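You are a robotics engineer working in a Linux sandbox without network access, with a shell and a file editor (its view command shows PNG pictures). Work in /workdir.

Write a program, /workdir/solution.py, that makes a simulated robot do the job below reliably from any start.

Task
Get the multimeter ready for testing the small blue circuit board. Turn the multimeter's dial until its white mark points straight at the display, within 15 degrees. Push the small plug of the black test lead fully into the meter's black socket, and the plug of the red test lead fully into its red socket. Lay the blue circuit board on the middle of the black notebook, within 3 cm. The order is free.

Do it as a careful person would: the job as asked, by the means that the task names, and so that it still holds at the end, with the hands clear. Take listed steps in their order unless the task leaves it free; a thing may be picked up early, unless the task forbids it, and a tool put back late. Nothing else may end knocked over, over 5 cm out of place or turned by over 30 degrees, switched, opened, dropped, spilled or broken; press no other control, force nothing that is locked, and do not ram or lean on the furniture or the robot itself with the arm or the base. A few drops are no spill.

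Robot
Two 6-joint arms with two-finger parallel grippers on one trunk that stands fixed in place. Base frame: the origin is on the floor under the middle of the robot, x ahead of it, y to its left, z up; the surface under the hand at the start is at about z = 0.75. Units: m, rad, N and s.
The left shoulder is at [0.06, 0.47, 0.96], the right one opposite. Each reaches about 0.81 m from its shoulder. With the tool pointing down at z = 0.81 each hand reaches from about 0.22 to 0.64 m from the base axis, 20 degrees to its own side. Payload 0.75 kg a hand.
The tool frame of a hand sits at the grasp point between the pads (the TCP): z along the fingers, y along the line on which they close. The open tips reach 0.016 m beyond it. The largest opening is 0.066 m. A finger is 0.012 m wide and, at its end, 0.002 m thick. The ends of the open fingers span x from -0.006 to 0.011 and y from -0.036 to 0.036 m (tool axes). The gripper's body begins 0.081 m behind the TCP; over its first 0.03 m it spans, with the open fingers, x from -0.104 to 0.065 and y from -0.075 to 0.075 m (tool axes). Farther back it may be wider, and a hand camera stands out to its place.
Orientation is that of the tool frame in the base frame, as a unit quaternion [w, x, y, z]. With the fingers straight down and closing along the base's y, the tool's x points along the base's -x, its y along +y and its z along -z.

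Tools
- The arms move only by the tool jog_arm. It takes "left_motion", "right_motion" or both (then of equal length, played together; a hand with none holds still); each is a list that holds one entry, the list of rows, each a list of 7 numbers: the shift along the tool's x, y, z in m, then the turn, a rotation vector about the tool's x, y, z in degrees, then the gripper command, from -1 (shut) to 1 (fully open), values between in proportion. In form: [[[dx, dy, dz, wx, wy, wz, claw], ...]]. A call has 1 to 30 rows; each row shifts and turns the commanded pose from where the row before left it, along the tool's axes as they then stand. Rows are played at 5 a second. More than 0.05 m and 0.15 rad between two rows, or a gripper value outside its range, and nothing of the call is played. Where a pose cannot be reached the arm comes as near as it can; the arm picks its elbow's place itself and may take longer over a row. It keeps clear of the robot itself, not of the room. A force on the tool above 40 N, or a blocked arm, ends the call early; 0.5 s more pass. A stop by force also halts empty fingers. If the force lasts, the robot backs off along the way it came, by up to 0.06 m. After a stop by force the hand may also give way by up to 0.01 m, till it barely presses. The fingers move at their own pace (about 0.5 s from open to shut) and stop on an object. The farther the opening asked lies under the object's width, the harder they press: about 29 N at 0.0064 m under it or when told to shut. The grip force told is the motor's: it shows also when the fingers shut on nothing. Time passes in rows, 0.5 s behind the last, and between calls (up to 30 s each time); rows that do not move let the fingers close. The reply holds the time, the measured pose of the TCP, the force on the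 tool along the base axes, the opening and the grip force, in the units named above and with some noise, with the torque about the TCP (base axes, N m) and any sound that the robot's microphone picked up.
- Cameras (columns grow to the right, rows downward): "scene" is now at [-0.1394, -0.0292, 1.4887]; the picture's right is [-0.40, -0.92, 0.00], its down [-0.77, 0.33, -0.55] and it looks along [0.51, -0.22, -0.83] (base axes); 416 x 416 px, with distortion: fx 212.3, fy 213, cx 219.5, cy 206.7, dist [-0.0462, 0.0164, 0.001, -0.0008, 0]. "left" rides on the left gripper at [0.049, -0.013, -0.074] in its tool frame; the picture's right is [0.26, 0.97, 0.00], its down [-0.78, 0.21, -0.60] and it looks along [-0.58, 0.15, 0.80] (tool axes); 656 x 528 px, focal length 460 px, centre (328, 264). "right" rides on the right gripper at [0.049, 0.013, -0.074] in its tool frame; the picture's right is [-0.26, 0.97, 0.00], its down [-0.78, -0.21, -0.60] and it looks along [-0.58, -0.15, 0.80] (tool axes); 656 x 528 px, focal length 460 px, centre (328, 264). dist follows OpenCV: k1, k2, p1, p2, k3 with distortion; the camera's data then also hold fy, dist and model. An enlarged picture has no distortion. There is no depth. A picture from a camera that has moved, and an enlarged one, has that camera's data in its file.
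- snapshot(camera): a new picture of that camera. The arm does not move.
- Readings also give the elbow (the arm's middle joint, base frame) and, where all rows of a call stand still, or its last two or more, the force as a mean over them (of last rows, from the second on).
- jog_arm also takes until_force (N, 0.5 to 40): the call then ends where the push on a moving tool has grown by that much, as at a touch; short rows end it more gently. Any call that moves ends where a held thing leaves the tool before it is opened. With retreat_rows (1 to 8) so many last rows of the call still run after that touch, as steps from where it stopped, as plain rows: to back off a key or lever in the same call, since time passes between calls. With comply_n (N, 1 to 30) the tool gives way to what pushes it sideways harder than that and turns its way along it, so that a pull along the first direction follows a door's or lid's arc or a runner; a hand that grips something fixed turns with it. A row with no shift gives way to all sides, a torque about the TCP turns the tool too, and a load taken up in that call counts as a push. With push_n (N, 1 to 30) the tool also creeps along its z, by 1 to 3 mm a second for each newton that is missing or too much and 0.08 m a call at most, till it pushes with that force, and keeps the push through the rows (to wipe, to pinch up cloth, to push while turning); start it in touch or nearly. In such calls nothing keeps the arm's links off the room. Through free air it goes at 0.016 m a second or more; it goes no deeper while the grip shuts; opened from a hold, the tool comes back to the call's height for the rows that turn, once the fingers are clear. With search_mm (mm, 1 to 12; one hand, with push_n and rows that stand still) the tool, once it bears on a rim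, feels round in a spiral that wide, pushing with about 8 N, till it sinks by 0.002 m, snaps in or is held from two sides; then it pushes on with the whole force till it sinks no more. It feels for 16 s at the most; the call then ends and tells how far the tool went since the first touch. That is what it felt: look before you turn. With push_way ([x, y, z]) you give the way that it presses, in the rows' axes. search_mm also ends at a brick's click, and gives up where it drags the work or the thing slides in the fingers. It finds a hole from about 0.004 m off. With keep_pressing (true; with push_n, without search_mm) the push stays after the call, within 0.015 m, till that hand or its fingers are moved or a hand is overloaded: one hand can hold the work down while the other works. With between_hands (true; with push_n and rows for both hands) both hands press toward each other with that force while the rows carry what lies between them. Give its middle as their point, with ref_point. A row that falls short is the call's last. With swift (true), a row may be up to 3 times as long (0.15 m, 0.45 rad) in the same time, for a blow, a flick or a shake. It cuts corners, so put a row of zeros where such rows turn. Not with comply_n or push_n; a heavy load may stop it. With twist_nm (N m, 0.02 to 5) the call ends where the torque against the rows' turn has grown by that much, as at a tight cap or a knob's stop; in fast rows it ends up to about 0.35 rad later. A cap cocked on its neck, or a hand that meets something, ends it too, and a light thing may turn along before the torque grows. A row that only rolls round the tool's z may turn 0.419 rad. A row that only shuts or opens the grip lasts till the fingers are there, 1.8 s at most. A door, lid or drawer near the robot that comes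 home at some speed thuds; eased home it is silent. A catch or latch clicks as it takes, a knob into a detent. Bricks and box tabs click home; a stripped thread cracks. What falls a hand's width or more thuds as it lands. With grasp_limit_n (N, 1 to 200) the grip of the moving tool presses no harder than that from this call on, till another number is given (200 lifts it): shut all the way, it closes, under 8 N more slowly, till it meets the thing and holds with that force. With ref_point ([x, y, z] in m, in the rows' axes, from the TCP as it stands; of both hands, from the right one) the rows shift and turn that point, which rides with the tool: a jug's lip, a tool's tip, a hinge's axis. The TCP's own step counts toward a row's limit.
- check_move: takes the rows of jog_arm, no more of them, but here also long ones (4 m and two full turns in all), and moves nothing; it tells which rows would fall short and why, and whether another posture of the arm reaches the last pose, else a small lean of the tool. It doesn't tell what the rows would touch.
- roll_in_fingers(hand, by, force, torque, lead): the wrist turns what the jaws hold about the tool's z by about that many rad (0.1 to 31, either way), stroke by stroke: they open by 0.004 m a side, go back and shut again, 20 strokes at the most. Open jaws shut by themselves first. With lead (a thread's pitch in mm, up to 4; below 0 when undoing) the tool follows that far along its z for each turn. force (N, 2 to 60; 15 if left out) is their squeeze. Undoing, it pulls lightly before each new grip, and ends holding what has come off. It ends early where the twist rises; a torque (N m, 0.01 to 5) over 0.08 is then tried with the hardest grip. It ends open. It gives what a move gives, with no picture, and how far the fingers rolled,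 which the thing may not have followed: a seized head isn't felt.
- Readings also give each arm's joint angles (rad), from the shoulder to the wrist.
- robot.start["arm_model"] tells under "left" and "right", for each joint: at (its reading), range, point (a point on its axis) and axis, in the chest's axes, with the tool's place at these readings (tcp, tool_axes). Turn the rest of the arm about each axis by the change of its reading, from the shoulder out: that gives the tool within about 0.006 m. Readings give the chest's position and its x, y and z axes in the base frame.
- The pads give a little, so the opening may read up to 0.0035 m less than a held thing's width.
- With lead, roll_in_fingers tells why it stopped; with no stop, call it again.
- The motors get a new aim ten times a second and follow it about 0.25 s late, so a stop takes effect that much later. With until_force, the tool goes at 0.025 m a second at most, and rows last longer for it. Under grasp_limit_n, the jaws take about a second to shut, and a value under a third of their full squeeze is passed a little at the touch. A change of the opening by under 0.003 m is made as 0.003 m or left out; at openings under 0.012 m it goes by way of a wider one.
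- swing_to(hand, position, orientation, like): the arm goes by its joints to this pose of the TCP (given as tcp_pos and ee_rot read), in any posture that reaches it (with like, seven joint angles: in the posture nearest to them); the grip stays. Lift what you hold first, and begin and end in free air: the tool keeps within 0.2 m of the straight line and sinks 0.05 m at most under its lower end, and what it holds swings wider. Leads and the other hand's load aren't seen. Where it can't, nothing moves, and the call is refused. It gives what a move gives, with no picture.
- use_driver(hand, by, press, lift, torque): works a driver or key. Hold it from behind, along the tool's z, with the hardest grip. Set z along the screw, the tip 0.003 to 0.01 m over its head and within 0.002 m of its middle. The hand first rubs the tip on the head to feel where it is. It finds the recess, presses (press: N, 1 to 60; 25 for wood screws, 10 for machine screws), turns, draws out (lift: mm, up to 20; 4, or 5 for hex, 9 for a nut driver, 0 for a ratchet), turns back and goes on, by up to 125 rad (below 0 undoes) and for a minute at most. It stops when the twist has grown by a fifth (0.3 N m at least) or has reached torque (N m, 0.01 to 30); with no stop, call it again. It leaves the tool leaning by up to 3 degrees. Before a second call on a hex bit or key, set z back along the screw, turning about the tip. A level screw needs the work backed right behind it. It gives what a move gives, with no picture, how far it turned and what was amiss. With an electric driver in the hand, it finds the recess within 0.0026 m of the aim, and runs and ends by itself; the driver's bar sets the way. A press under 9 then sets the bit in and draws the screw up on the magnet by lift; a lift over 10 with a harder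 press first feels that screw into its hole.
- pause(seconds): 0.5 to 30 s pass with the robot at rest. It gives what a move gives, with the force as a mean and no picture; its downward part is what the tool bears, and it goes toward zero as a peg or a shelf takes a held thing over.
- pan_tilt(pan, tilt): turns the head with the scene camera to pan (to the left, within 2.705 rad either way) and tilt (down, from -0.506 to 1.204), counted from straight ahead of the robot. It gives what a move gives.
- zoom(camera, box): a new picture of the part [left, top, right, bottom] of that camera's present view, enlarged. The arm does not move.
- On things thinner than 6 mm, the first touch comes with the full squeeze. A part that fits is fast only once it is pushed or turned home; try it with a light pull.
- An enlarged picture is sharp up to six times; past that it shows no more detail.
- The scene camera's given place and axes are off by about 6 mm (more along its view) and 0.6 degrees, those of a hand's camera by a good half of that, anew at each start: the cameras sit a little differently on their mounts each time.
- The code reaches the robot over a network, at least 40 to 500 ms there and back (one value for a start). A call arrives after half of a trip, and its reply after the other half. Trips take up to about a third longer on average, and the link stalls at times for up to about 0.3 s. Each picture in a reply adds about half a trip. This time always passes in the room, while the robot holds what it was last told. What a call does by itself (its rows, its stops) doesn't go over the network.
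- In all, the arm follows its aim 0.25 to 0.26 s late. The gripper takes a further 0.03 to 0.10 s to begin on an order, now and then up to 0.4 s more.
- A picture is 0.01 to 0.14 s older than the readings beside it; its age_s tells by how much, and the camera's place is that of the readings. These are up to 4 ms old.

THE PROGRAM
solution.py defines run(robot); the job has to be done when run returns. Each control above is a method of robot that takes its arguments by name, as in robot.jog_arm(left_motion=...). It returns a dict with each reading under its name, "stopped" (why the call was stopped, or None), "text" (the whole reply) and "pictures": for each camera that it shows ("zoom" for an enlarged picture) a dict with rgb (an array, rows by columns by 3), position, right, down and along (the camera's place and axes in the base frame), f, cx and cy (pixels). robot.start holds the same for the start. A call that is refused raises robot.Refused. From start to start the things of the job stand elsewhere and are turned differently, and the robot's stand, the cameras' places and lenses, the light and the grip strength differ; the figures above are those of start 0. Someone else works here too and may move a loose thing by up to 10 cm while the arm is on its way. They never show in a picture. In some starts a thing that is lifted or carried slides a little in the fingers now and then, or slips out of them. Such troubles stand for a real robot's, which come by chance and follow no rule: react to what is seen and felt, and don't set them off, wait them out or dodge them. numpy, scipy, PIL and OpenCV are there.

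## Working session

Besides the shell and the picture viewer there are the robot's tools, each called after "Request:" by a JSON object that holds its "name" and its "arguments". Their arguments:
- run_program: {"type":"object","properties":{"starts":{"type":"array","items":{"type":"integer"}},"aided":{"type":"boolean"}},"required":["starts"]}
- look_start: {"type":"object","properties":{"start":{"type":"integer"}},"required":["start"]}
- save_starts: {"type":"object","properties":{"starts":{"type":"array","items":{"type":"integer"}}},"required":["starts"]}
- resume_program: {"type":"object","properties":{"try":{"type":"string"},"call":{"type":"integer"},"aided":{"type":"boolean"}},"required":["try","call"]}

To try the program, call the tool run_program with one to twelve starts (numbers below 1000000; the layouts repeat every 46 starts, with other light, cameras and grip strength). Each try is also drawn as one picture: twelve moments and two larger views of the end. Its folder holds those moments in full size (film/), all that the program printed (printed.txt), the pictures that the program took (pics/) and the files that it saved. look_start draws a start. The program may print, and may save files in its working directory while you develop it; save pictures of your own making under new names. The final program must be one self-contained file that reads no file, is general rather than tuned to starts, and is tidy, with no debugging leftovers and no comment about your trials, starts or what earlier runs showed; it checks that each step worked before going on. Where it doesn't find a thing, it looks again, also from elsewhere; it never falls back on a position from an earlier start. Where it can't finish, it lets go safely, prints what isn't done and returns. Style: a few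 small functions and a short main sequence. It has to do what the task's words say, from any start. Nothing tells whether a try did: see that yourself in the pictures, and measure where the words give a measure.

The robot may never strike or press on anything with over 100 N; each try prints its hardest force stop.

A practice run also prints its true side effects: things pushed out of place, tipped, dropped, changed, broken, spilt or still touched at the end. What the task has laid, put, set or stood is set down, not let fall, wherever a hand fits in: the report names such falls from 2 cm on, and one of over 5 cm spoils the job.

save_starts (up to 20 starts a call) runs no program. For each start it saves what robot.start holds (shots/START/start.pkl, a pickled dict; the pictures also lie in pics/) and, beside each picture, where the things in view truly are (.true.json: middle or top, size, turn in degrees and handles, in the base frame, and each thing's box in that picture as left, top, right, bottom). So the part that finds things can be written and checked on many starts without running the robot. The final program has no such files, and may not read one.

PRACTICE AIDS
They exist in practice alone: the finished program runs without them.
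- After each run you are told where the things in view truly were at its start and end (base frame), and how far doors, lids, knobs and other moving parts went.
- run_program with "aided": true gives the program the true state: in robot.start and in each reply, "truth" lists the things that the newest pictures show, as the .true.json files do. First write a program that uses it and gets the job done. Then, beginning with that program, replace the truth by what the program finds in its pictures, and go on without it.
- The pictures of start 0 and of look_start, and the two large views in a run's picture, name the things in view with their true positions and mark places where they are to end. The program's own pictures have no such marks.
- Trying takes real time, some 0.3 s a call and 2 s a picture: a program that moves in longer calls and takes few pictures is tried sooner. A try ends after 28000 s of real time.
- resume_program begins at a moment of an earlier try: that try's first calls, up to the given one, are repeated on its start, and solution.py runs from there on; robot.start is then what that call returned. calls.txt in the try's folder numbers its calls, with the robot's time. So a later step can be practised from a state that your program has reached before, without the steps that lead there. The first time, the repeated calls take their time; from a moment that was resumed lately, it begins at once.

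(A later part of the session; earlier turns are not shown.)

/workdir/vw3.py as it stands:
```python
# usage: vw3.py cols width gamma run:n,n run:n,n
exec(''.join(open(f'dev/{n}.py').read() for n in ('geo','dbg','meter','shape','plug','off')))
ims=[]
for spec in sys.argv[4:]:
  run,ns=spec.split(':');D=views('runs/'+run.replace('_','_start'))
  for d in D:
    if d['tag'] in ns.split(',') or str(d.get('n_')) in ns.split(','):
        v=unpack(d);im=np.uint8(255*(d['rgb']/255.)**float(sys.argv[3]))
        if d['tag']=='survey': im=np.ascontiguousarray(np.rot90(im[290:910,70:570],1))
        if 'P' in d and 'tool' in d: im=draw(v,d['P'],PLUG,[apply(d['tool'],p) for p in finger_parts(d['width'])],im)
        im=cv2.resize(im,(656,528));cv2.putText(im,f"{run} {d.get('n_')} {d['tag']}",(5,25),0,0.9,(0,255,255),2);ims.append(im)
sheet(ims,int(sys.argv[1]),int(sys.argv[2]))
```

Request:
{"name": "run_program", "arguments": {"starts": [54,68,56], "aided": true}}

```text
start 54: the program ran to its end; ended at 1252 s after 520 calls; force stops 0; side effects: none; picture: runs/049_start54/film.png
truly, at the start (base frame, m): range dial middle [0.352, 0.066, 0.78], turned to 45.0 degrees (shut 0.0, open 270.0); test lead plug middle [0.384, -0.009, 0.757], turned 13.0 degrees; multimeter middle [0.348, 0.067, 0.763], turned 82.0 degrees; salvaged circuit board middle [0.291, -0.024, 0.754], turned -119.0 degrees; notebook middle [0.574, 0.005, 0.756], turned 92.0 degrees; test probe middle [0.398, 0.29, 0.755], turned -90.0 degrees; test lead middle [0.291, 0.249, 0.741]; test probe middle [0.342, -0.16, 0.755], turned -89.0 degrees; small battery middle [0.511, 0.296, 0.759], turned -87.0 degrees; spare circuit board middle [0.42, -0.14, 0.754], turned -90.0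 degrees; small battery middle [0.529, 0.238, 0.759], turned -78.0 degrees; test lead middle [0.26, 0.084, 0.752]; small battery middle [0.545, 0.295, 0.759], turned -91.0 degrees; case screw middle [0.552, 0.157, 0.756], turned 50.0 degrees; battery tray middle [0.56, 0.27, 0.758], turned -88.0 degrees; small battery middle [0.574, 0.239, 0.759], turned -98.0 degrees
truly, at the end (base frame, m): range dial middle [0.351, 0.07, 0.78], turned to 135.0 degrees (shut 0.0, open 270.0); test lead plug middle [0.404, 0.073, 0.784], turned 126.0 degrees; multimeter middle [0.347, 0.071, 0.763], turned 81.0 degrees; test lead plug middle [0.381, 0.08, 0.784], turned -8.0 degrees; salvaged circuit board middle [0.57, 0.004, 0.767], turned -46.0 degrees; notebook middle [0.574, 0.005, 0.756], turned 92.0 degrees; steel parts dish middle [0.35, -0.38, 0.771], turned -90.0 degrees; test lead middle [0.332, 0.224, 0.758]; test probe middle [0.398, 0.29, 0.755], turned -90.0 degrees; test lead middle [0.327, 0.078, 0.771]; ruler middle [0.476, -0.26, 0.751], turned -90.0 degrees; test probe middle [0.343, -0.108, 0.755], turned -105.0 degrees; spare circuit board middle [0.42, -0.14, 0.754], turned -90.0 degrees; small battery middle [0.515, 0.298, 0.759], turned -86.0 degrees; power resistor middle [0.536, -0.308, 0.758], turned -84.0 degrees; small battery middle [0.534, 0.24, 0.759], turned -77.0 degrees
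truly, parts that move: range dial turns from 0 (shut) to 270 (open) degrees: 45 at the start, 45 to 135 on the way, 135 at the end
Trouble: dropped.
Trouble: the red plug was not found.
Trouble: dropped.
Trouble: the plug is not in the fingers.
Trouble: the red plug was not found.
All done.
PLAN black 1.19 left flip 0 tilt 12 swing -60
PLAN black 0.41 left flip 0 tilt 12 swing -45
PUSH left 0.107 18 True
PLAN red 0.32 left flip 0 tilt 2 swing 0
PLAN red 0.85 left flip 12 tilt 0 swing LYING
PLAN red 0.93 left flip 12 tilt 0 swing LYING
STOPOVER [390. 140. 790.] yaw -60.0 z [-0.268 -0.155  0.951]
PLAN red 1.4 left flip 0 tilt 2 swing -90
STOPOVER [270.   0. 750.] yaw 0.0 z [0. 0. 1.]
PLAN red 0.44 left flip 0 tilt 2 swing 0
PUSH left 0.074 14 True

start 68: the program ran to its end; ended at 1201 s after 484 calls; force stops 0; side effects: none; picture: runs/049_start68/film.png
truly, at the start (base frame, m): range dial middle [0.351, 0.105, 0.78], turned to 45.0 degrees (shut 0.0, open 270.0); multimeter middle [0.355, 0.104, 0.763], turned -99.0 degrees; test lead plug middle [0.355, -0.009, 0.757], turned -165.0 degrees; salvaged circuit board middle [0.351, -0.103, 0.754], turned 71.0 degrees; notebook middle [0.626, -0.069, 0.756], turned 89.0 degrees; test lead middle [0.435, 0.177, 0.753]; test probe middle [0.452, 0.24, 0.755], turned -90.0 degrees; test probe middle [0.391, -0.21, 0.756], turned -90.0 degrees; spare circuit board middle [0.47, -0.19, 0.754], turned -90.0 degrees; small battery middle [0.579, 0.188, 0.759], turned -78.0 degrees; small battery middle [0.561, 0.246, 0.759], turned -87.0 degrees; case screw middle [0.602, 0.107, 0.756], turned 50.0 degrees; case screw middle [0.616, 0.097, 0.756], turned -50.0 degrees; small battery middle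 [0.595, 0.245, 0.759], turned -91.0 degrees; screw tray middle [0.625, 0.1, 0.756], turned -94.0 degrees; battery tray middle [0.61, 0.22, 0.758], turned -88.0 degrees
truly, at the end (base frame, m): range dial middle [0.346, 0.107, 0.78], turned to 135.0 degrees (shut 0.0, open 270.0); test lead plug middle [0.291, 0.099, 0.784], turned -3.0 degrees; multimeter middle [0.35, 0.106, 0.763], turned -98.0 degrees; test lead plug middle [0.316, 0.095, 0.784], turned 159.0 degrees; salvaged circuit board middle [0.616, -0.073, 0.767], turned 42.0 degrees; notebook middle [0.623, -0.071, 0.756], turned 89.0 degrees; steel parts dish middle [0.4, -0.43, 0.771], turned -90.0 degrees; test probe middle [0.39, -0.21, 0.756], turned -89.0 degrees; test probe middle [0.452, 0.24, 0.755], turned -90.0 degrees; test lead middle [0.421, 0.186, 0.756]; spare circuit board middle [0.47, -0.19, 0.754], turned -90.0 degrees; ruler middle [0.526, -0.31, 0.751], turned -90.0 degrees; small battery middle [0.561, 0.246, 0.759], turned -87.0 degrees; glass fuse middle [0.592, -0.253, 0.757], turned -98.0 degrees; small battery middle [0.595, 0.245, 0.759], turned -91.0 degrees; small battery middle [0.579, 0.188, 0.759], turned -78.0 degrees
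truly, parts that move: range dial turns from 0 (shut) to 270 (open) degrees: 45 at the start, 44.8 to 136.2 on the way, 135 at the end
Trouble: dropped.
Trouble: dropped.
Trouble: the black plug is not where it was seen.
Trouble: the black plug is not where it was seen.
Trouble: there is no room for a plug.
All done.
SWING right [ -1.  -8. -61.  -8. 109. -12.] [  1. -17.  -8. 
PLAN red 0.29 left flip 0 tilt 12 swing -15
PLAN red 0.02 left flip 0 tilt 12 swing -15
PUSH left 0.174 18 True
PLAN black 0.0 right flip 0 tilt 12 swing None
STOPOVER [330. -80. 750.] yaw -90.0 z [0. 0. 1.]
PLAN black 1.79 left flip 0 tilt 12 swing 0
PLAN black 0.73 left flip 12 tilt 0 swing LYING
PLAN black 0.22 left flip 180 tilt 12 swing -15
STOPOVER [310.  20. 750.] yaw 150.0 z [0. 0. 1.]
PLAN black 0.68 left flip 0 tilt 12 swing 0
PLAN black 0.25 left flip 22 tilt 0 swing LYING
PLAN black 0.0 left flip 12 tilt 0 swing LYING
STO

start 56: the program ran to its end; ended at 1843 s after 770 calls; force stops 0; side effects: none; picture: runs/049_start56/film.png
truly, at the start (base frame, m): range dial middle [0.432, -0.008, 0.78], turned to 45.0 degrees (shut 0.0, open 270.0); multimeter middle [0.428, -0.008, 0.763], turned 91.0 degrees; salvaged circuit board middle [0.356, -0.157, 0.754], turned -37.0 degrees; notebook middle [0.647, -0.083, 0.756], turned -91.0 degrees; test lead middle [0.315, 0.203, 0.754]; test probe middle [0.398, 0.19, 0.755], turned -90.0 degrees; test lead middle [0.248, 0.033, 0.73]; small battery middle [0.529, 0.138, 0.759], turned -78.0 degrees; small battery middle [0.511, 0.196, 0.759], turned -87.0 degrees; test probe middle [0.342, -0.26, 0.755], turned -89.0 degrees; case screw middle [0.552, 0.058, 0.756], turned 50.0 degrees; small battery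 middle [0.545, 0.195, 0.759], turned -91.0 degrees; spare circuit board middle [0.42, -0.24, 0.754], turned -90.0 degrees; battery tray middle [0.56, 0.17, 0.758], turned -88.0 degrees; case screw middle [0.566, 0.047, 0.756], turned -50.0 degrees; small battery middle [0.574, 0.139, 0.759], turned -98.0 degrees
truly, at the end (base frame, m): range dial middle [0.427, 0.003, 0.78], turned to 134.9 degrees (shut 0.0, open 270.0); test lead plug middle [0.477, 0.026, 0.784], turned -120.0 degrees; multimeter middle [0.423, 0.002, 0.763], turned 95.0 degrees; test lead plug middle [0.449, -0.001, 0.783], turned 92.0 degrees; salvaged circuit board middle [0.641, -0.084, 0.767], turned -58.0 degrees; notebook middle [0.647, -0.083, 0.756], turned -91.0 degrees; test probe middle [0.342, -0.26, 0.755], turned -88.0 degrees; steel parts dish middle [0.35, -0.48, 0.771], turned -90.0 degrees; test probe middle [0.398, 0.19, 0.755], turned -90.0 degrees; spare circuit board middle [0.42, -0.24, 0.754], turned -90.0 degrees; ruler middle [0.476, -0.36, 0.751], turned -90.0 degrees; test lead middle [0.42, 0.105, 0.759]; small battery middle [0.511, 0.196, 0.759], turned -87.0 degrees; glass fuse middle [0.542, -0.302, 0.757], turned -98.0 degrees; power resistor middle [0.536, -0.408, 0.758], turned -84.0 degrees; small battery middle [0.545, 0.195, 0.759], turned -91.0 degrees
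truly, parts that move: range dial turns from 0 (shut) to 270 (open) degrees: 45 at the start, 44.8 to 137 on the way, 134.9 at the end
Trouble: the blue board is not where it was seen.
Trouble: dropped.
Trouble: the black plug is out of reach.
Trouble: the black plug is out of reach.
Trouble: the black plug is not where it was seen.
Trouble: a place is out of the left arm's reach.
Trouble: the black plug is not where it was seen.
Trouble: a place is out of the right arm's reach.
Trouble: the black plug is not where it was seen.
Trouble: the plug is not in the fingers.
Trouble: dropped.
Trouble: the right arm was stopped: stopped in row 8 (right hand): the held thing left the tool; the commanded pose is now the measured one.
Trouble: the red plug is out of reach.
Trouble: the red plug is out of reach.
Trouble: the plug is not in the fingers.
Trouble: the red plug is not where it was seen.
Trouble: the red plug is not where it was seen.
Trouble: the red plug is out of reach.
Trouble: the red plug is out of reach.
Trouble: the red plug is out of reach.
Trouble: the red plug is out of reach.
Trouble: the red plug is out of reach.
Trouble: the red plug is out of reach.
Trouble: the plug is not in the fingers.
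Trouble: the multimeter is not where it was seen.
Not done: the red plug.
PLAN black 2.05 right flip 0 tilt 22 swing 60
PLAN black 2.54 left flip 0 tilt 32 swing -60
PLAN black 2.07 left flip 0 tilt 32 swing -60
PLAN black 2.38 right flip 0 tilt 32 swing 60
PLAN black 3.0 right flip 180 tilt 32 swing -90
PLAN red 2.23 left flip 0 tilt 32 swing 90
PLAN red 2.0 left flip 0 tilt 32 swing 90
PLAN red 2.08 right flip 180 tilt 32 swing 60
STOPOVER [310. -40. 750.] yaw 0.0 z [0. 0. 1.]
STOP right [5.8 7.4 1.5] 0.043 stopped in row 8 (right hand)
PLAN red 2.3 right flip 180 tilt 22 swing 45
PLAN red 2.2 right flip 180 tilt 32 swing 45
PLAN red 2.2 right flip 180 tilt 32 swi
```

```bash
cd /workdir; grep -h "SWING\|BUG" runs/049_*/log.txt | cut -c1-160 | head -20; grep -n -B8 -A3 "blue board is not where" runs/049_start56/log.txt | cut -c1-170; ./mk.sh xlib.py main.py
```

```text
SWING right [24. -2. -2. -7. 17. 25.] [ 4. -8. -3. -2.  1.  1.] None
SWING right [ -1.  -8. -61.  -8. 109. -12.] [  1. -17.  -8.   6. -11.  -7.] None
69-  travel right 0.81 [ 404.1 -165.1  828.7] yaw -139.4 z [-0.066 -0.057 -0.996]
70-see board 0.77 [ 424.  -148.2  750. ] yaw 144.0 z [0. 0. 1.]
71-keep 14 board
72-PLAN leads 0 1.0 False
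73-PLAN board right 0.054 0.026 [ 423.2 -149.4  767.5] yaw -126.0 z [ 0.152  0.209 -0.966] [643.4 -98.7 780.3] yaw -147.5 z [ 0.542  0.345 -0.766]
74-  travel right 0.81 [ 423.2 -149.4  797.5] yaw -126.0 z [ 0.152  0.209 -0.966]
75-see board 0.0 [ 430.3 -149.6  750. ] yaw -68.0 z [0. 0. 1.]
76-keep 15 board
77:TROUBLE the blue board is not where it was seen 
78-  travel right 0.81 [ 250. -320. 1000.] yaw -135.0 z [ 0.  0. -1.]
79-keep 16 survey
80-meter 0.63 [444. -18. 776.] yaw 90.0 z [0. 0. 1.] [(array([0.41, 0.27]), array([0.9 , 0.58]))]
```

Request:
{"name": "run_program", "arguments": {"starts": [27,28,29,30,31,32,33,56], "aided": true}}

```text
start 27: the program ran to its end; ended at 502 s after 252 calls; force stops 0; side effects: none; picture: runs/050_start27/film.png
truly, at the start (base frame, m): range dial middle [0.418, -0.029, 0.78], turned to 45.0 degrees (shut 0.0, open 270.0); multimeter middle [0.422, -0.028, 0.763], turned -81.0 degrees; salvaged circuit board middle [0.32, -0.13, 0.754], turned -160.0 degrees; notebook middle [0.61, -0.116, 0.756], turned 93.0 degrees; test probe middle [0.342, -0.26, 0.755], turned -89.0 degrees; spare circuit board middle [0.42, -0.24, 0.754], turned -90.0 degrees; test lead middle [0.341, 0.137, 0.752]; test lead middle [0.243, -0.083, 0.743]; ruler middle [0.476, -0.36, 0.751], turned -90.0 degrees; glass fuse middle [0.542, -0.303, 0.757], turned -98.0 degrees; test probe middle [0.402, 0.19, 0.755], turned -90.0 degrees; blown fuse middle [0.582, -0.304, 0.757], turned -88.0 degrees; steel parts dish middle [0.35, -0.48, 0.771], turned -90.0 degrees; power resistor middle [0.536, -0.408, 0.758], turned -84.0 degrees; small battery middle [0.529, 0.138, 0.759], turned -78.0 degrees; case screw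 middle [0.552, 0.057, 0.756], turned 50.0 degrees
truly, at the end (base frame, m): range dial middle [0.419, -0.028, 0.78], turned to 135.0 degrees (shut 0.0, open 270.0); test lead plug middle [0.368, -0.05, 0.784], turned 5.0 degrees; multimeter middle [0.423, -0.027, 0.763], turned -81.0 degrees; test lead plug middle [0.388, -0.053, 0.784], turned 97.0 degrees; salvaged circuit board middle [0.615, -0.106, 0.767], turned 123.0 degrees; notebook middle [0.609, -0.117, 0.756], turned 93.0 degrees; test probe middle [0.324, -0.291, 0.755], turned -117.0 degrees; steel parts dish middle [0.35, -0.48, 0.771], turned -90.0 degrees; test probe middle [0.402, 0.19, 0.755], turned -90.0 degrees; spare circuit board middle [0.42, -0.24, 0.754], turned -90.0 degrees; test lead middle [0.352, 0.129, 0.755]; ruler middle [0.476, -0.36, 0.751], turned -90.0 degrees; test lead middle [0.261, -0.072, 0.741]; small battery middle [0.511, 0.196, 0.759], turned -87.0 degrees; glass fuse middle [0.542, -0.303, 0.757], turned -98.0 degrees; small battery middle [0.545, 0.195, 0.759], turned -91.0 degrees
truly, parts that move: range dial turns from 0 (shut) to 270 (open) degrees: 45 at the start, 44.4 to 135 on the way, 135 at the end
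All done.
PLAN red 1.19 right flip 180 tilt 12 swing -90
PUSH right 0.082 14 True
PLAN black 0.44 right flip 180 tilt 12 swing 0
PUSH right 0.092 22 True

start 28: the program ran to its end; ended at 433 s after 208 calls; force stops 0; side effects: none; picture: runs/050_start28/film.png
truly, at the start (base frame, m): range dial middle [0.373, -0.062, 0.78], turned to 45.0 degrees (shut 0.0, open 270.0); multimeter middle [0.377, -0.062, 0.763], turned -95.0 degrees; salvaged circuit board middle [0.401, -0.149, 0.754], turned -53.0 degrees; notebook middle [0.671, -0.138, 0.756], turned -4.0 degrees; spare circuit board middle [0.42, -0.24, 0.754], turned -90.0 degrees; test probe middle [0.342, -0.26, 0.755], turned -90.0 degrees; ruler middle [0.476, -0.36, 0.751], turned -90.0 degrees; glass fuse middle [0.542, -0.302, 0.757], turned -98.0 degrees; blown fuse middle [0.582, -0.304, 0.757], turned -88.0 degrees; test lead middle [0.243, -0.01, 0.741]; test lead middle [0.33, 0.186, 0.752]; parts tray middle [0.585, -0.37, 0.758], turned -92.0 degrees; glass fuse middle [0.622, -0.305, 0.757], turned -78.0 degrees; power resistor middle [0.58, -0.41, 0.758], turned -89.0 degrees; steel parts dish middle [0.35, -0.48, 0.771], turned -90.0 degrees; test probe middle [0.398, 0.19, 0.755], turned -90.0 degrees
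truly, at the end (base frame, m): range dial middle [0.37, -0.063, 0.78], turned to 135.0 degrees (shut 0.0, open 270.0); test lead plug middle [0.316, -0.075, 0.784], turned 13.0 degrees; multimeter middle [0.374, -0.064, 0.763], turned -94.0 degrees; test lead plug middle [0.335, -0.069, 0.784], turned -90.0 degrees; salvaged circuit board middle [0.664, -0.136, 0.767], turned -59.0 degrees; notebook middle [0.671, -0.138, 0.756], turned -4.0 degrees; test probe middle [0.342, -0.26, 0.755], turned -90.0 degrees; steel parts dish middle [0.35, -0.48, 0.771], turned -90.0 degrees; test lead middle [0.345, 0.175, 0.754]; spare circuit board middle [0.42, -0.24, 0.754], turned -90.0 degrees; test probe middle [0.398, 0.19, 0.755], turned -90.0 degrees; ruler middle [0.476, -0.36, 0.751], turned -90.0 degrees; small battery middle [0.511, 0.196, 0.759], turned -87.0 degrees; glass fuse middle [0.542, -0.302, 0.757], turned -98.0 degrees; small battery middle [0.545, 0.195, 0.759], turned -91.0 degrees; blown fuse middle [0.582, -0.304, 0.757], turned -88.0 degrees
truly, parts that move: range dial turns from 0 (shut) to 270 (open) degrees: 45 at the start, 44.9 to 135.6 on the way, 135 at the end
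All done.
PLAN black 0.31 right flip 180 tilt 12 swing 15
PUSH right 0.136 6 True
PLAN red 2.39 right flip 180 tilt 12 swing 90
PUSH right 0.078 10 True

start 29: the program ran to its end; ended at 2351 s after 793 calls; force stops 0; side effects: none; picture: runs/050_start29/film.png
truly, at the start (base frame, m): range dial middle [0.29, 0.093, 0.78], turned to 45.0 degrees (shut 0.0, open 270.0); multimeter middle [0.293, 0.096, 0.763], turned -48.0 degrees; salvaged circuit board middle [0.25, -0.046, 0.754], turned -97.0 degrees; notebook middle [0.582, -0.019, 0.756], turned 175.0 degrees; test lead middle [0.371, 0.295, 0.754]; small battery middle [0.461, 0.296, 0.759], turned -87.0 degrees; small battery middle [0.479, 0.238, 0.759], turned -78.0 degrees; spare circuit board middle [0.37, -0.14, 0.754], turned -90.0 degrees; test probe middle [0.352, 0.29, 0.755], turned -90.0 degrees; test probe middle [0.29, -0.16, 0.756], turned -90.0 degrees; small battery middle [0.495, 0.295, 0.759], turned -91.0 degrees; small battery middle [0.524, 0.239, 0.759], turned -98.0 degrees; battery tray middle [0.51, 0.27, 0.758], turned -88.0 degrees; case screw middle [0.502, 0.157, 0.756], turned 50.0 degrees; small battery middle [0.529, 0.295, 0.759], turned -95.0 degrees; case screw middle [0.516, 0.147, 0.756], turned -50.0 degrees
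truly, at the end (base frame, m): range dial middle [0.29, 0.094, 0.78], turned to 135.0 degrees (shut 0.0, open 270.0); test lead plug middle [0.362, -0.264, 0.754], turned -172.0 degrees; multimeter middle [0.293, 0.096, 0.763], turned -48.0 degrees; test lead plug middle [0.278, 0.064, 0.784], turned -139.0 degrees; salvaged circuit board middle [0.559, -0.021, 0.77], turned -131.0 degrees; notebook middle [0.582, -0.019, 0.756], turned 175.0 degrees; steel parts dish middle [0.3, -0.38, 0.771], turned -90.0 degrees; test probe middle [0.352, 0.29, 0.755], turned -90.0 degrees; test lead middle [0.345, 0.271, 0.756]; ruler middle [0.426, -0.26, 0.751], turned -90.0 degrees; spare circuit board middle [0.37, -0.14, 0.754], turned -90.0 degrees; small battery middle [0.461, 0.296, 0.759], turned -87.0 degrees; power resistor middle [0.486, -0.308, 0.758], turned -84.0 degrees; small battery middle [0.479, 0.238, 0.759], turned -78.0 degrees; small battery middle [0.495, 0.295, 0.759], turned -91.0 degrees; glass fuse middle [0.492, -0.203, 0.757], turned -98.0 degrees
truly, parts that move: range dial turns from 0 (shut) to 270 (open) degrees: 45 at the start, 44 to 135 on the way, 135 at the end
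Trouble: the plug is not in the fingers.
Trouble: the black plug is not where it was seen.
Trouble: the plug is not in the fingers.
Trouble: the plug is not in the fingers.
Trouble: the black plug was not found.
Trouble: the black plug is out of reach.
Trouble: the black plug is out of reach.
Trouble: the black plug was not found.
Trouble: the black plug is not where it was seen.
Trouble: the black plug was not found.
Trouble: the black plug is not where it was seen.
Trouble: the black plug is not where it was seen.
Trouble: the black plug is not where it was seen.
Not done: the black plug.
PLAN red 0.0 left flip 0 tilt 12 swing 0
PUSH left 0.119 10 True
PLAN black 0.27 right flip 12 tilt 0 swing LYING
PLAN black 1.6 left flip 180 tilt 12 swing 90
PLAN black 0.4 right flip 12 tilt 0 swing LYING
PLAN black 0.4 right flip 12 tilt 0 swing LYING
PLAN black 0.36 right flip 12 tilt 0 swing LYING
STOPOVER [450. -80. 790.] yaw 90.0 z [ 0.309 -0.     0.951]
PLAN black 0.0 right flip 12 tilt 0 swing LYING
STOPOVER [ 350. -200.  790.] yaw 30.0 z [ 0.155 -0.268  0.95
PLAN black 0.0 right flip 12 tilt 0 swing LYING
STOPOVER [ 350. -240.  790.] yaw 0.0 z [ 0.    -0.309  0.951
SWING right [ 20.

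start 30: the program ran to its end; ended at 456 s after 207 calls; force stops 0; side effects: none; picture: runs/050_start30/film.png
truly, at the start (base frame, m): range dial middle [0.319, 0.011, 0.78], turned to 45.0 degrees (shut 0.0, open 270.0); multimeter middle [0.315, 0.011, 0.763], turned 84.0 degrees; test lead plug middle [0.298, 0.101, 0.757], turned 167.0 degrees; salvaged circuit board middle [0.374, -0.101, 0.754], turned -84.0 degrees; notebook middle [0.569, -0.165, 0.756], turned -86.0 degrees; spare circuit board middle [0.37, -0.24, 0.754], turned -90.0 degrees; test probe middle [0.29, -0.26, 0.756], turned -90.0 degrees; ruler middle [0.426, -0.36, 0.751], turned -90.0 degrees; glass fuse middle [0.492, -0.303, 0.757], turned -98.0 degrees; blown fuse middle [0.532, -0.304, 0.757], turned -88.0 degrees; power resistor middle [0.486, -0.408, 0.758], turned -84.0 degrees; parts tray middle [0.535, -0.37, 0.758], turned -92.0 degrees; steel parts dish middle [0.3, -0.48, 0.771], turned -90.0 degrees; power resistor middle [0.53, -0.41, 0.758], turned -89.0 degrees; glass fuse middle [0.572, -0.305, 0.757], turned -78.0 degrees; power resistor middle [0.573, -0.411, 0.758], turned -94.0 degrees
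truly, at the end (base frame, m): range dial middle [0.312, 0.009, 0.78], turned to 135.0 degrees (shut 0.0, open 270.0); test lead plug middle [0.367, 0.016, 0.784], turned 173.0 degrees; multimeter middle [0.308, 0.009, 0.763], turned 83.0 degrees; test lead plug middle [0.344, 0.023, 0.784], turned -54.0 degrees; salvaged circuit board middle [0.563, -0.168, 0.767], turned -59.0 degrees; notebook middle [0.569, -0.165, 0.756], turned -86.0 degrees; test probe middle [0.291, -0.26, 0.755], turned -86.0 degrees; spare circuit board middle [0.37, -0.24, 0.754], turned -90.0 degrees; steel parts dish middle [0.3, -0.48, 0.771], turned -90.0 degrees; test probe middle [0.352, 0.19, 0.755], turned -90.0 degrees; test lead middle [0.352, 0.195, 0.755]; ruler middle [0.426, -0.36, 0.751], turned -90.0 degrees; small battery middle [0.461, 0.196, 0.759], turned -87.0 degrees; glass fuse middle [0.492, -0.303, 0.757], turned -98.0 degrees; test lead middle [0.215, -0.092, 0.738]; power resistor middle [0.486, -0.408, 0.758], turned -84.0 degrees
truly, parts that move: range dial turns from 0 (shut) to 270 (open) degrees: 45 at the start, 44.6 to 135 on the way, 135 at the end
All done.
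PLAN red 0.39 left flip 180 tilt 12 swing -45
PUSH left 0.095 26 True
PLAN black 2.74 right flip 180 tilt -10 swing 0
PUSH right 0.029 14 True

start 31: the program ran to its end; ended at 472 s after 233 calls; force stops 0; side effects: none; picture: runs/050_start31/film.png
truly, at the start (base frame, m): range dial middle [0.445, 0.0, 0.78], turned to 45.0 degrees (shut 0.0, open 270.0); test lead plug middle [0.367, -0.088, 0.757], turned -158.0 degrees; multimeter middle [0.445, 0.004, 0.763], turned 1.0 degrees; test lead plug middle [0.401, -0.087, 0.757], turned 75.0 degrees; salvaged circuit board middle [0.389, -0.163, 0.754], turned -116.0 degrees; notebook middle [0.627, -0.144, 0.756], turned -74.0 degrees; test lead middle [0.358, 0.093, 0.752]; test probe middle [0.402, 0.19, 0.756], turned -90.0 degrees; test probe middle [0.342, -0.26, 0.755], turned -90.0 degrees; small battery middle [0.529, 0.138, 0.759], turned -78.0 degrees; spare circuit board middle [0.42, -0.24, 0.754], turned -90.0 degrees; small battery middle [0.511, 0.196, 0.759], turned -87.0 degrees; test lead middle [0.257, -0.048, 0.724]; case screw middle [0.552, 0.057, 0.756], turned 50.0 degrees; ruler middle [0.476, -0.36, 0.751], turned -90.0 degrees; small battery middle [0.545, 0.195, 0.759], turned -91.0 degrees
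truly, at the end (base frame, m): range dial middle [0.444, 0.006, 0.78], turned to 135.0 degrees (shut 0.0, open 270.0); test lead plug middle [0.457, -0.048, 0.784], turned 89.0 degrees; multimeter middle [0.444, 0.01, 0.763], turned 0.0 degrees; test lead plug middle [0.452, -0.029, 0.784], turned 2.0 degrees; salvaged circuit board middle [0.622, -0.143, 0.767], turned -154.0 degrees; notebook middle [0.626, -0.144, 0.756], turned -74.0 degrees; test probe middle [0.342, -0.26, 0.755], turned -89.0 degrees; steel parts dish middle [0.35, -0.48, 0.771], turned -90.0 degrees; test probe middle [0.401, 0.19, 0.756], turned -90.0 degrees; spare circuit board middle [0.42, -0.24, 0.754], turned -90.0 degrees; ruler middle [0.476, -0.36, 0.751], turned -90.0 degrees; test lead middle [0.365, 0.105, 0.755]; test lead middle [0.271, -0.067, 0.733]; small battery middle [0.511, 0.196, 0.759], turned -87.0 degrees; glass fuse middle [0.542, -0.303, 0.757], turned -98.0 degrees; small battery middle [0.545, 0.195, 0.759], turned -91.0 degrees
truly, parts that move: range dial turns from 0 (shut) to 270 (open) degrees: 45 at the start, 45 to 135 on the way, 135 at the end
All done.
PLAN red 1.34 right flip 180 tilt 32 swing 90
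PUSH right 0.066 6 True
PLAN black 0.0 right flip 0 tilt 12 swing None
STOPOVER [ 450. -140.  750.] yaw 120.0 z [0. 0. 1.]
PLAN black 0.89 right flip 180 tilt 22 swing 0
PUSH right 0.059 18 True

start 32: the program ran to its end; ended at 612 s after 321 calls; force stops 0; side effects: none; picture: runs/050_start32/film.png
truly, at the start (base frame, m): range dial middle [0.371, 0.037, 0.78], turned to 45.0 degrees (shut 0.0, open 270.0); test lead plug middle [0.436, -0.148, 0.757], turned 33.0 degrees; multimeter middle [0.37, 0.033, 0.763], turned 162.0 degrees; salvaged circuit board middle [0.445, -0.091, 0.754], turned 40.0 degrees; notebook middle [0.646, -0.135, 0.756], turned -178.0 degrees; test lead middle [0.344, 0.171, 0.756]; test probe middle [0.342, -0.26, 0.755], turned -90.0 degrees; test probe middle [0.398, 0.19, 0.755], turned -90.0 degrees; spare circuit board middle [0.42, -0.24, 0.754], turned -90.0 degrees; test lead middle [0.278, -0.046, 0.747]; small battery middle [0.529, 0.138, 0.759], turned -78.0 degrees; small battery middle [0.511, 0.196, 0.759], turned -87.0 degrees; case screw middle [0.552, 0.057, 0.756], turned 50.0 degrees; small battery middle [0.545, 0.195, 0.759], turned -91.0 degrees; battery tray middle [0.56, 0.17, 0.758], turned -88.0 degrees; case screw middle [0.566, 0.047, 0.756], turned -50.0 degrees
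truly, at the end (base frame, m): range dial middle [0.367, 0.041, 0.78], turned to 135.0 degrees (shut 0.0, open 270.0); test lead plug middle [0.368, 0.097, 0.784], turned -107.0 degrees; multimeter middle [0.365, 0.037, 0.763], turned 164.0 degrees; test lead plug middle [0.358, 0.074, 0.784], turned 42.0 degrees; salvaged circuit board middle [0.642, -0.135, 0.767], turned 29.0 degrees; notebook middle [0.646, -0.135, 0.756], turned -178.0 degrees; test probe middle [0.338, -0.26, 0.755], turned -91.0 degrees; test lead middle [0.342, 0.178, 0.759]; steel parts dish middle [0.35, -0.48, 0.771], turned -90.0 degrees; test probe middle [0.398, 0.19, 0.755], turned -90.0 degrees; spare circuit board middle [0.42, -0.24, 0.754], turned -90.0 degrees; ruler middle [0.476, -0.36, 0.751], turned -90.0 degrees; small battery middle [0.511, 0.196, 0.759], turned -87.0 degrees; glass fuse middle [0.542, -0.303, 0.757], turned -98.0 degrees; power resistor middle [0.536, -0.408, 0.758], turned -84.0 degrees; test lead middle [0.286, 0.002, 0.761]
truly, parts that move: range dial turns from 0 (shut) to 270 (open) degrees: 45 at the start, 44.2 to 135.5 on the way, 135 at the end
Trouble: the plug is not in the fingers.
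Trouble: the plug is not in the fingers.
Trouble: the plug is not in the fingers.
All done.
PLAN red 0.63 left flip 0 tilt -10 swing -30
STOPOVER [270.  20. 750.] yaw 30.0 z [0. 0. 1.]
PLAN red 0.31 left flip 180 tilt 12 swing -30
PLAN red 0.29 left flip 180 tilt 12 swing -30
PLAN red 0.28 left flip 180 tilt 12 swing -30
PLAN red 0.27 left flip 180 tilt 12 swing -30
PUSH left 0.079 22 True
PLAN black 0.0 right flip 0 tilt 12 swing None
STOPOVER [310. -80. 750.] yaw -150.0 z [0. 0. 1.]
PLAN black 3.96 right flip 0 tilt 22 swing 0
PUSH right 0.029 14 True

start 33: the program ran to its end; ended at 429 s after 204 calls; force stops 0; side effects: none; picture: runs/050_start33/film.png
truly, at the start (base frame, m): range dial middle [0.413, 0.017, 0.78], turned to 45.0 degrees (shut 0.0, open 270.0); multimeter middle [0.414, 0.021, 0.763], turned -20.0 degrees; salvaged circuit board middle [0.377, -0.169, 0.754], turned -171.0 degrees; notebook middle [0.628, -0.13, 0.756], turned -80.0 degrees; test lead middle [0.321, 0.141, 0.752]; test probe middle [0.402, 0.19, 0.755], turned -90.0 degrees; test lead middle [0.25, 0.002, 0.739]; small battery middle [0.529, 0.138, 0.759], turned -78.0 degrees; small battery middle [0.511, 0.196, 0.759], turned -87.0 degrees; case screw middle [0.552, 0.057, 0.756], turned 50.0 degrees; test probe middle [0.341, -0.26, 0.755], turned -90.0 degrees; case screw middle [0.566, 0.047, 0.756], turned -50.0 degrees; spare circuit board middle [0.42, -0.24, 0.754], turned -90.0 degrees; small battery middle [0.545, 0.195, 0.759], turned -91.0 degrees; screw tray middle [0.575, 0.05, 0.756], turned -94.0 degrees; small battery middle [0.574, 0.139, 0.759], turned -98.0 degrees
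truly, at the end (base frame, m): range dial middle [0.414, 0.016, 0.78], turned to 135.0 degrees (shut 0.0, open 270.0); test lead plug middle [0.407, -0.038, 0.784], turned 40.0 degrees; multimeter middle [0.415, 0.02, 0.763], turned -19.0 degrees; test lead plug middle [0.41, -0.019, 0.784], turned -20.0 degrees; salvaged circuit board middle [0.624, -0.129, 0.767], turned -147.0 degrees; notebook middle [0.628, -0.13, 0.756], turned -80.0 degrees; test probe middle [0.341, -0.26, 0.755], turned -90.0 degrees; steel parts dish middle [0.35, -0.48, 0.771], turned -90.0 degrees; spare circuit board middle [0.42, -0.24, 0.754], turned -90.0 degrees; test probe middle [0.402, 0.19, 0.755], turned -90.0 degrees; test lead middle [0.342, 0.142, 0.755]; ruler middle [0.476, -0.36, 0.751], turned -90.0 degrees; small battery middle [0.511, 0.196, 0.759], turned -87.0 degrees; glass fuse middle [0.542, -0.303, 0.757], turned -98.0 degrees; small battery middle [0.545, 0.195, 0.759], turned -91.0 degrees; test lead middle [0.265, -0.012, 0.743]
truly, parts that move: range dial turns from 0 (shut) to 270 (open) degrees: 45 at the start, 44 to 135 on the way, 135 at the end; computer power button slides from 0 (shut) to 2 (open) mm: -0 at the start, -0 to -0 on the way, -0 at the end
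All done.
PLAN black 1.18 right flip 180 tilt 2 swing -30
PUSH right 0.032 18 True
PLAN red 2.57 right flip 180 tilt 2 swing 90
PUSH right 0.021 14 True

start 56: the program ran to its end; ended at 619 s after 321 calls; force stops 0; side effects: none; picture: runs/050_start56/film.png
truly, at the start (base frame, m): range dial middle [0.432, -0.008, 0.78], turned to 45.0 degrees (shut 0.0, open 270.0); multimeter middle [0.428, -0.008, 0.763], turned 91.0 degrees; salvaged circuit board middle [0.356, -0.157, 0.754], turned -37.0 degrees; notebook middle [0.647, -0.083, 0.756], turned -91.0 degrees; test lead middle [0.315, 0.203, 0.754]; test probe middle [0.398, 0.19, 0.755], turned -90.0 degrees; test lead middle [0.248, 0.033, 0.73]; small battery middle [0.529, 0.138, 0.759], turned -78.0 degrees; small battery middle [0.511, 0.196, 0.759], turned -87.0 degrees; test probe middle [0.342, -0.26, 0.755], turned -89.0 degrees; case screw middle [0.552, 0.058, 0.756], turned 50.0 degrees; small battery middle [0.545, 0.195, 0.759], turned -91.0 degrees; spare circuit board middle [0.42, -0.24, 0.754], turned -90.0 degrees; battery tray middle [0.56, 0.17, 0.758], turned -88.0 degrees; case screw middle [0.566, 0.047, 0.756], turned -50.0 degrees; small battery middle [0.574, 0.139, 0.759], turned -98.0 degrees
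truly, at the end (base frame, m): range dial middle [0.438, -0.002, 0.78], turned to 135.0 degrees (shut 0.0, open 270.0); test lead plug middle [0.485, 0.02, 0.784], turned -88.0 degrees; multimeter middle [0.434, -0.002, 0.763], turned 92.0 degrees; test lead plug middle [0.466, 0.015, 0.784], turned -10.0 degrees; salvaged circuit board middle [0.641, -0.083, 0.767], turned -58.0 degrees; notebook middle [0.646, -0.084, 0.756], turned -92.0 degrees; test probe middle [0.342, -0.26, 0.755], turned -88.0 degrees; test lead middle [0.375, 0.184, 0.758]; steel parts dish middle [0.35, -0.48, 0.771], turned -90.0 degrees; test probe middle [0.398, 0.19, 0.755], turned -90.0 degrees; spare circuit board middle [0.42, -0.24, 0.754], turned -90.0 degrees; ruler middle [0.476, -0.36, 0.751], turned -90.0 degrees; small battery middle [0.511, 0.196, 0.759], turned -87.0 degrees; glass fuse middle [0.542, -0.302, 0.757], turned -98.0 degrees; power resistor middle [0.536, -0.408, 0.758], turned -84.0 degrees; small battery middle [0.545, 0.195, 0.759], turned -91.0 degrees
truly, parts that move: range dial turns from 0 (shut) to 270 (open) degrees: 45 at the start, 45 to 135 on the way, 135 at the end
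All done.
PLAN black 2.08 left flip 180 tilt 22 swing 90
PUSH left 0.026 6 True
PLAN red 0.0 left flip 0 tilt 12 swing None
STOPOVER [390. 100. 750.] yaw -150.0 z [0. 0. 1.]
PLAN red 1.29 left flip 180 tilt 32 swing -15
PUSH left 0.068 22 False
PUSH left 0.071 14 False
STOPOVER [310.   0. 750.] yaw 60.0 z [0. 0. 1.]
PLAN red 1.08 left flip 180 tilt 32 swing -15
PUSH left 0.066 22 True
```

```bash
cd /workdir; grep -n "PLAN\|TROUBLE\|plug shut\|plug stood\|STOPOVER\|SWING\|STOP " runs/050_start29/log.txt | cut -c1-175 | head -60
```

```text
66:PLAN leads 291 0.003 True
67:PLAN board right 0.044 0.062 [247.2 -56.5 766. ] yaw -96.0 z [ 0.  0. -1.] [330.3 -17.2 766. ] yaw -96.0 z [ 0.  0. -1.]
90:PLAN leads 388 0.007 True
91:PLAN board right 0.044 0.103 [327.3 -22.3 767.5] yaw -92.0 z [ 0.009  0.259 -0.966] [369.9 -41.4 767.5] yaw -92.0 z [ 0.009  0.259 -0.966]
112:PLAN leads 624 0.008 True
113:PLAN board right 0.057 0.073 [366.5 -34.1 767.5] yaw -121.0 z [ 0.133  0.222 -0.966] [409.3 -21.2 767.5] yaw -121.0 z [ 0.133  0.222 -0.966]
134:PLAN leads 480 0.0 True
135:PLAN board right 0.044 0.057 [409.5 -23.5 767.5] yaw -114.0 z [ 0.105  0.236 -0.966] [556.1 -33.4 780.3] yaw -138.6 z [ 0.483  0.425 -0.766]
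176:PLAN red 0.0 left flip 0 tilt 12 swing 0
186:plug shut None [360.3 182.4 775.3] yaw -175.2 z [ 0.194  0.007 -0.981] [ 0.2 -1.2 -2.3] [0.02, 0.02, 0.03] 0.0076 33.3 []
235:PLAN black 0.27 right flip 12 tilt 0 swing LYING
248:plug shut None [404.1 -37.3 773. ] yaw -37.5 z [-0.11   0.094 -0.99 ] [ -5.9 -11.1  12.1] [-0.52, 0.14, 0.11] 0.0 25.5 []
249:TROUBLE the plug is not in the fingers 
257:PLAN black 1.6 left flip 180 tilt 12 swing 90
262:TROUBLE the black plug is not where it was seen 
272:PLAN black 0.4 right flip 12 tilt 0 swing LYING
285:plug shut None [404.8 -34.1 772.5] yaw -34.7 z [-0.124  0.087 -0.988] [ 7.4  3.7 13.8] [-0.53, 0.02, 0.14] 0.0 22.7 []
286:TROUBLE the plug is not in the fingers 
296:PLAN black 0.4 right flip 12 tilt 0 swing LYING
309:plug shut None [402.1 -30.8 771. ] yaw -33.3 z [-0.118  0.072 -0.99 ] [ 7.6  7.5 13.5] [-0.35, 0.27, 0.05] 0.0 25.5 []
310:TROUBLE the plug is not in the fingers 
320:PLAN black 0.36 right flip 12 tilt 0 swing LYING
333:plug shut None [399.5 -34.7 764.1] yaw -32.4 z [-0.131  0.071 -0.989] [-1.  -1.1  6.4] [-0.18, -0.18, 0.08] 0.0059 33.9 []
334:STOPOVER [450. -80. 790.] yaw 90.0 z [ 0.309 -0.     0.951]
339:plug stood None [441.5 -66.5 802.1] yaw -77.8 z [ 0.921  0.223 -0.319] [-4.4 -8.8  7.4] [0.02, 0.3, 0.13] 0.0059 33.2 []
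361:PLAN black 0.0 right flip 12 tilt 0 swing LYING
372:plug shut None [478.  -85.4 772.8] yaw -96.9 z [ 0.079  0.544 -0.836] [-9.2 -8.4  5.3] [0.06, 0.34, 0.12] 0.0059 33.1 []
373:STOPOVER [ 350. -200.  790.] yaw 30.0 z [ 0.155 -0.268  0.951]
378:plug stood None [ 358.  -188.2  804.8] yaw -138.5 z [ 0.646 -0.702 -0.299] [ -4.6 -13.6   6.7] [0.23, 0.1, 0.15] 0.0059 32.8 []
469:PLAN black 0.0 right flip 12 tilt 0 swing LYING
478:plug shut None [ 374.2 -222.   767.8] yaw -154.3 z [ 0.118  0.056 -0.991] [-5.8 -4.3  4.2] [-0.14, 0.05, 0.06] 0.0059 33.2 []
479:STOPOVER [ 350. -240.  790.] yaw 0.0 z [ 0.    -0.309  0.951]
483:plug stood None [ 362.8 -231.3  802.7] yaw -168.4 z [ 0.212 -0.929 -0.304] [-4.9 -7.1  6.8] [-0.3, 0.0, -0.21] 0.0059 32.8 []
652:TROUBLE the black plug was not found 
706:TROUBLE the black plug is out of reach 
717:TROUBLE the black plug is out of reach 
850:TROUBLE the black plug was not found 
861:PLAN again black
865:TROUBLE the black plug is not where it was seen 
1021:SWING right [ 20.  -9.  12.  -2. -12.  28.] [  5. -15.   0.  -2.   1.   5.] None
1030:TROUBLE the black plug was not found 
1076:PLAN black 0.2 right flip 168 tilt 0 swing LYING
1080:TROUBLE the black plug is not where it was seen 
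1098:PLAN again black
1106:TROUBLE the black plug is not where it was seen 
1124:PLAN black 0.44 right flip 180 tilt 12 swing 15
1128:TROUBLE the black plug is not where it was seen 
```

```bash
cd /workdir; python3 vw3.py 5 320 0.7 050_29:survey >/dev/null; grep -n "keep.*survey" runs/050_start29/log.txt | head -20 | tr '\n' ' '
```

```text
3:keep 1 survey 42:keep 9 survey 84:keep 17 survey 106:keep 21 survey 128:keep 25 survey 150:keep 29 survey 153:keep 30 survey 159:keep 32 survey 252:keep 54 survey 265:keep 57 survey 289:keep 61 survey 313:keep 65 survey 354:keep 73 survey 403:keep 83 survey 513:keep 108 survey 654:keep 132 survey 656:keep 133 survey 695:keep 142 survey 708:keep 145 survey 719:keep 148 survey 
```

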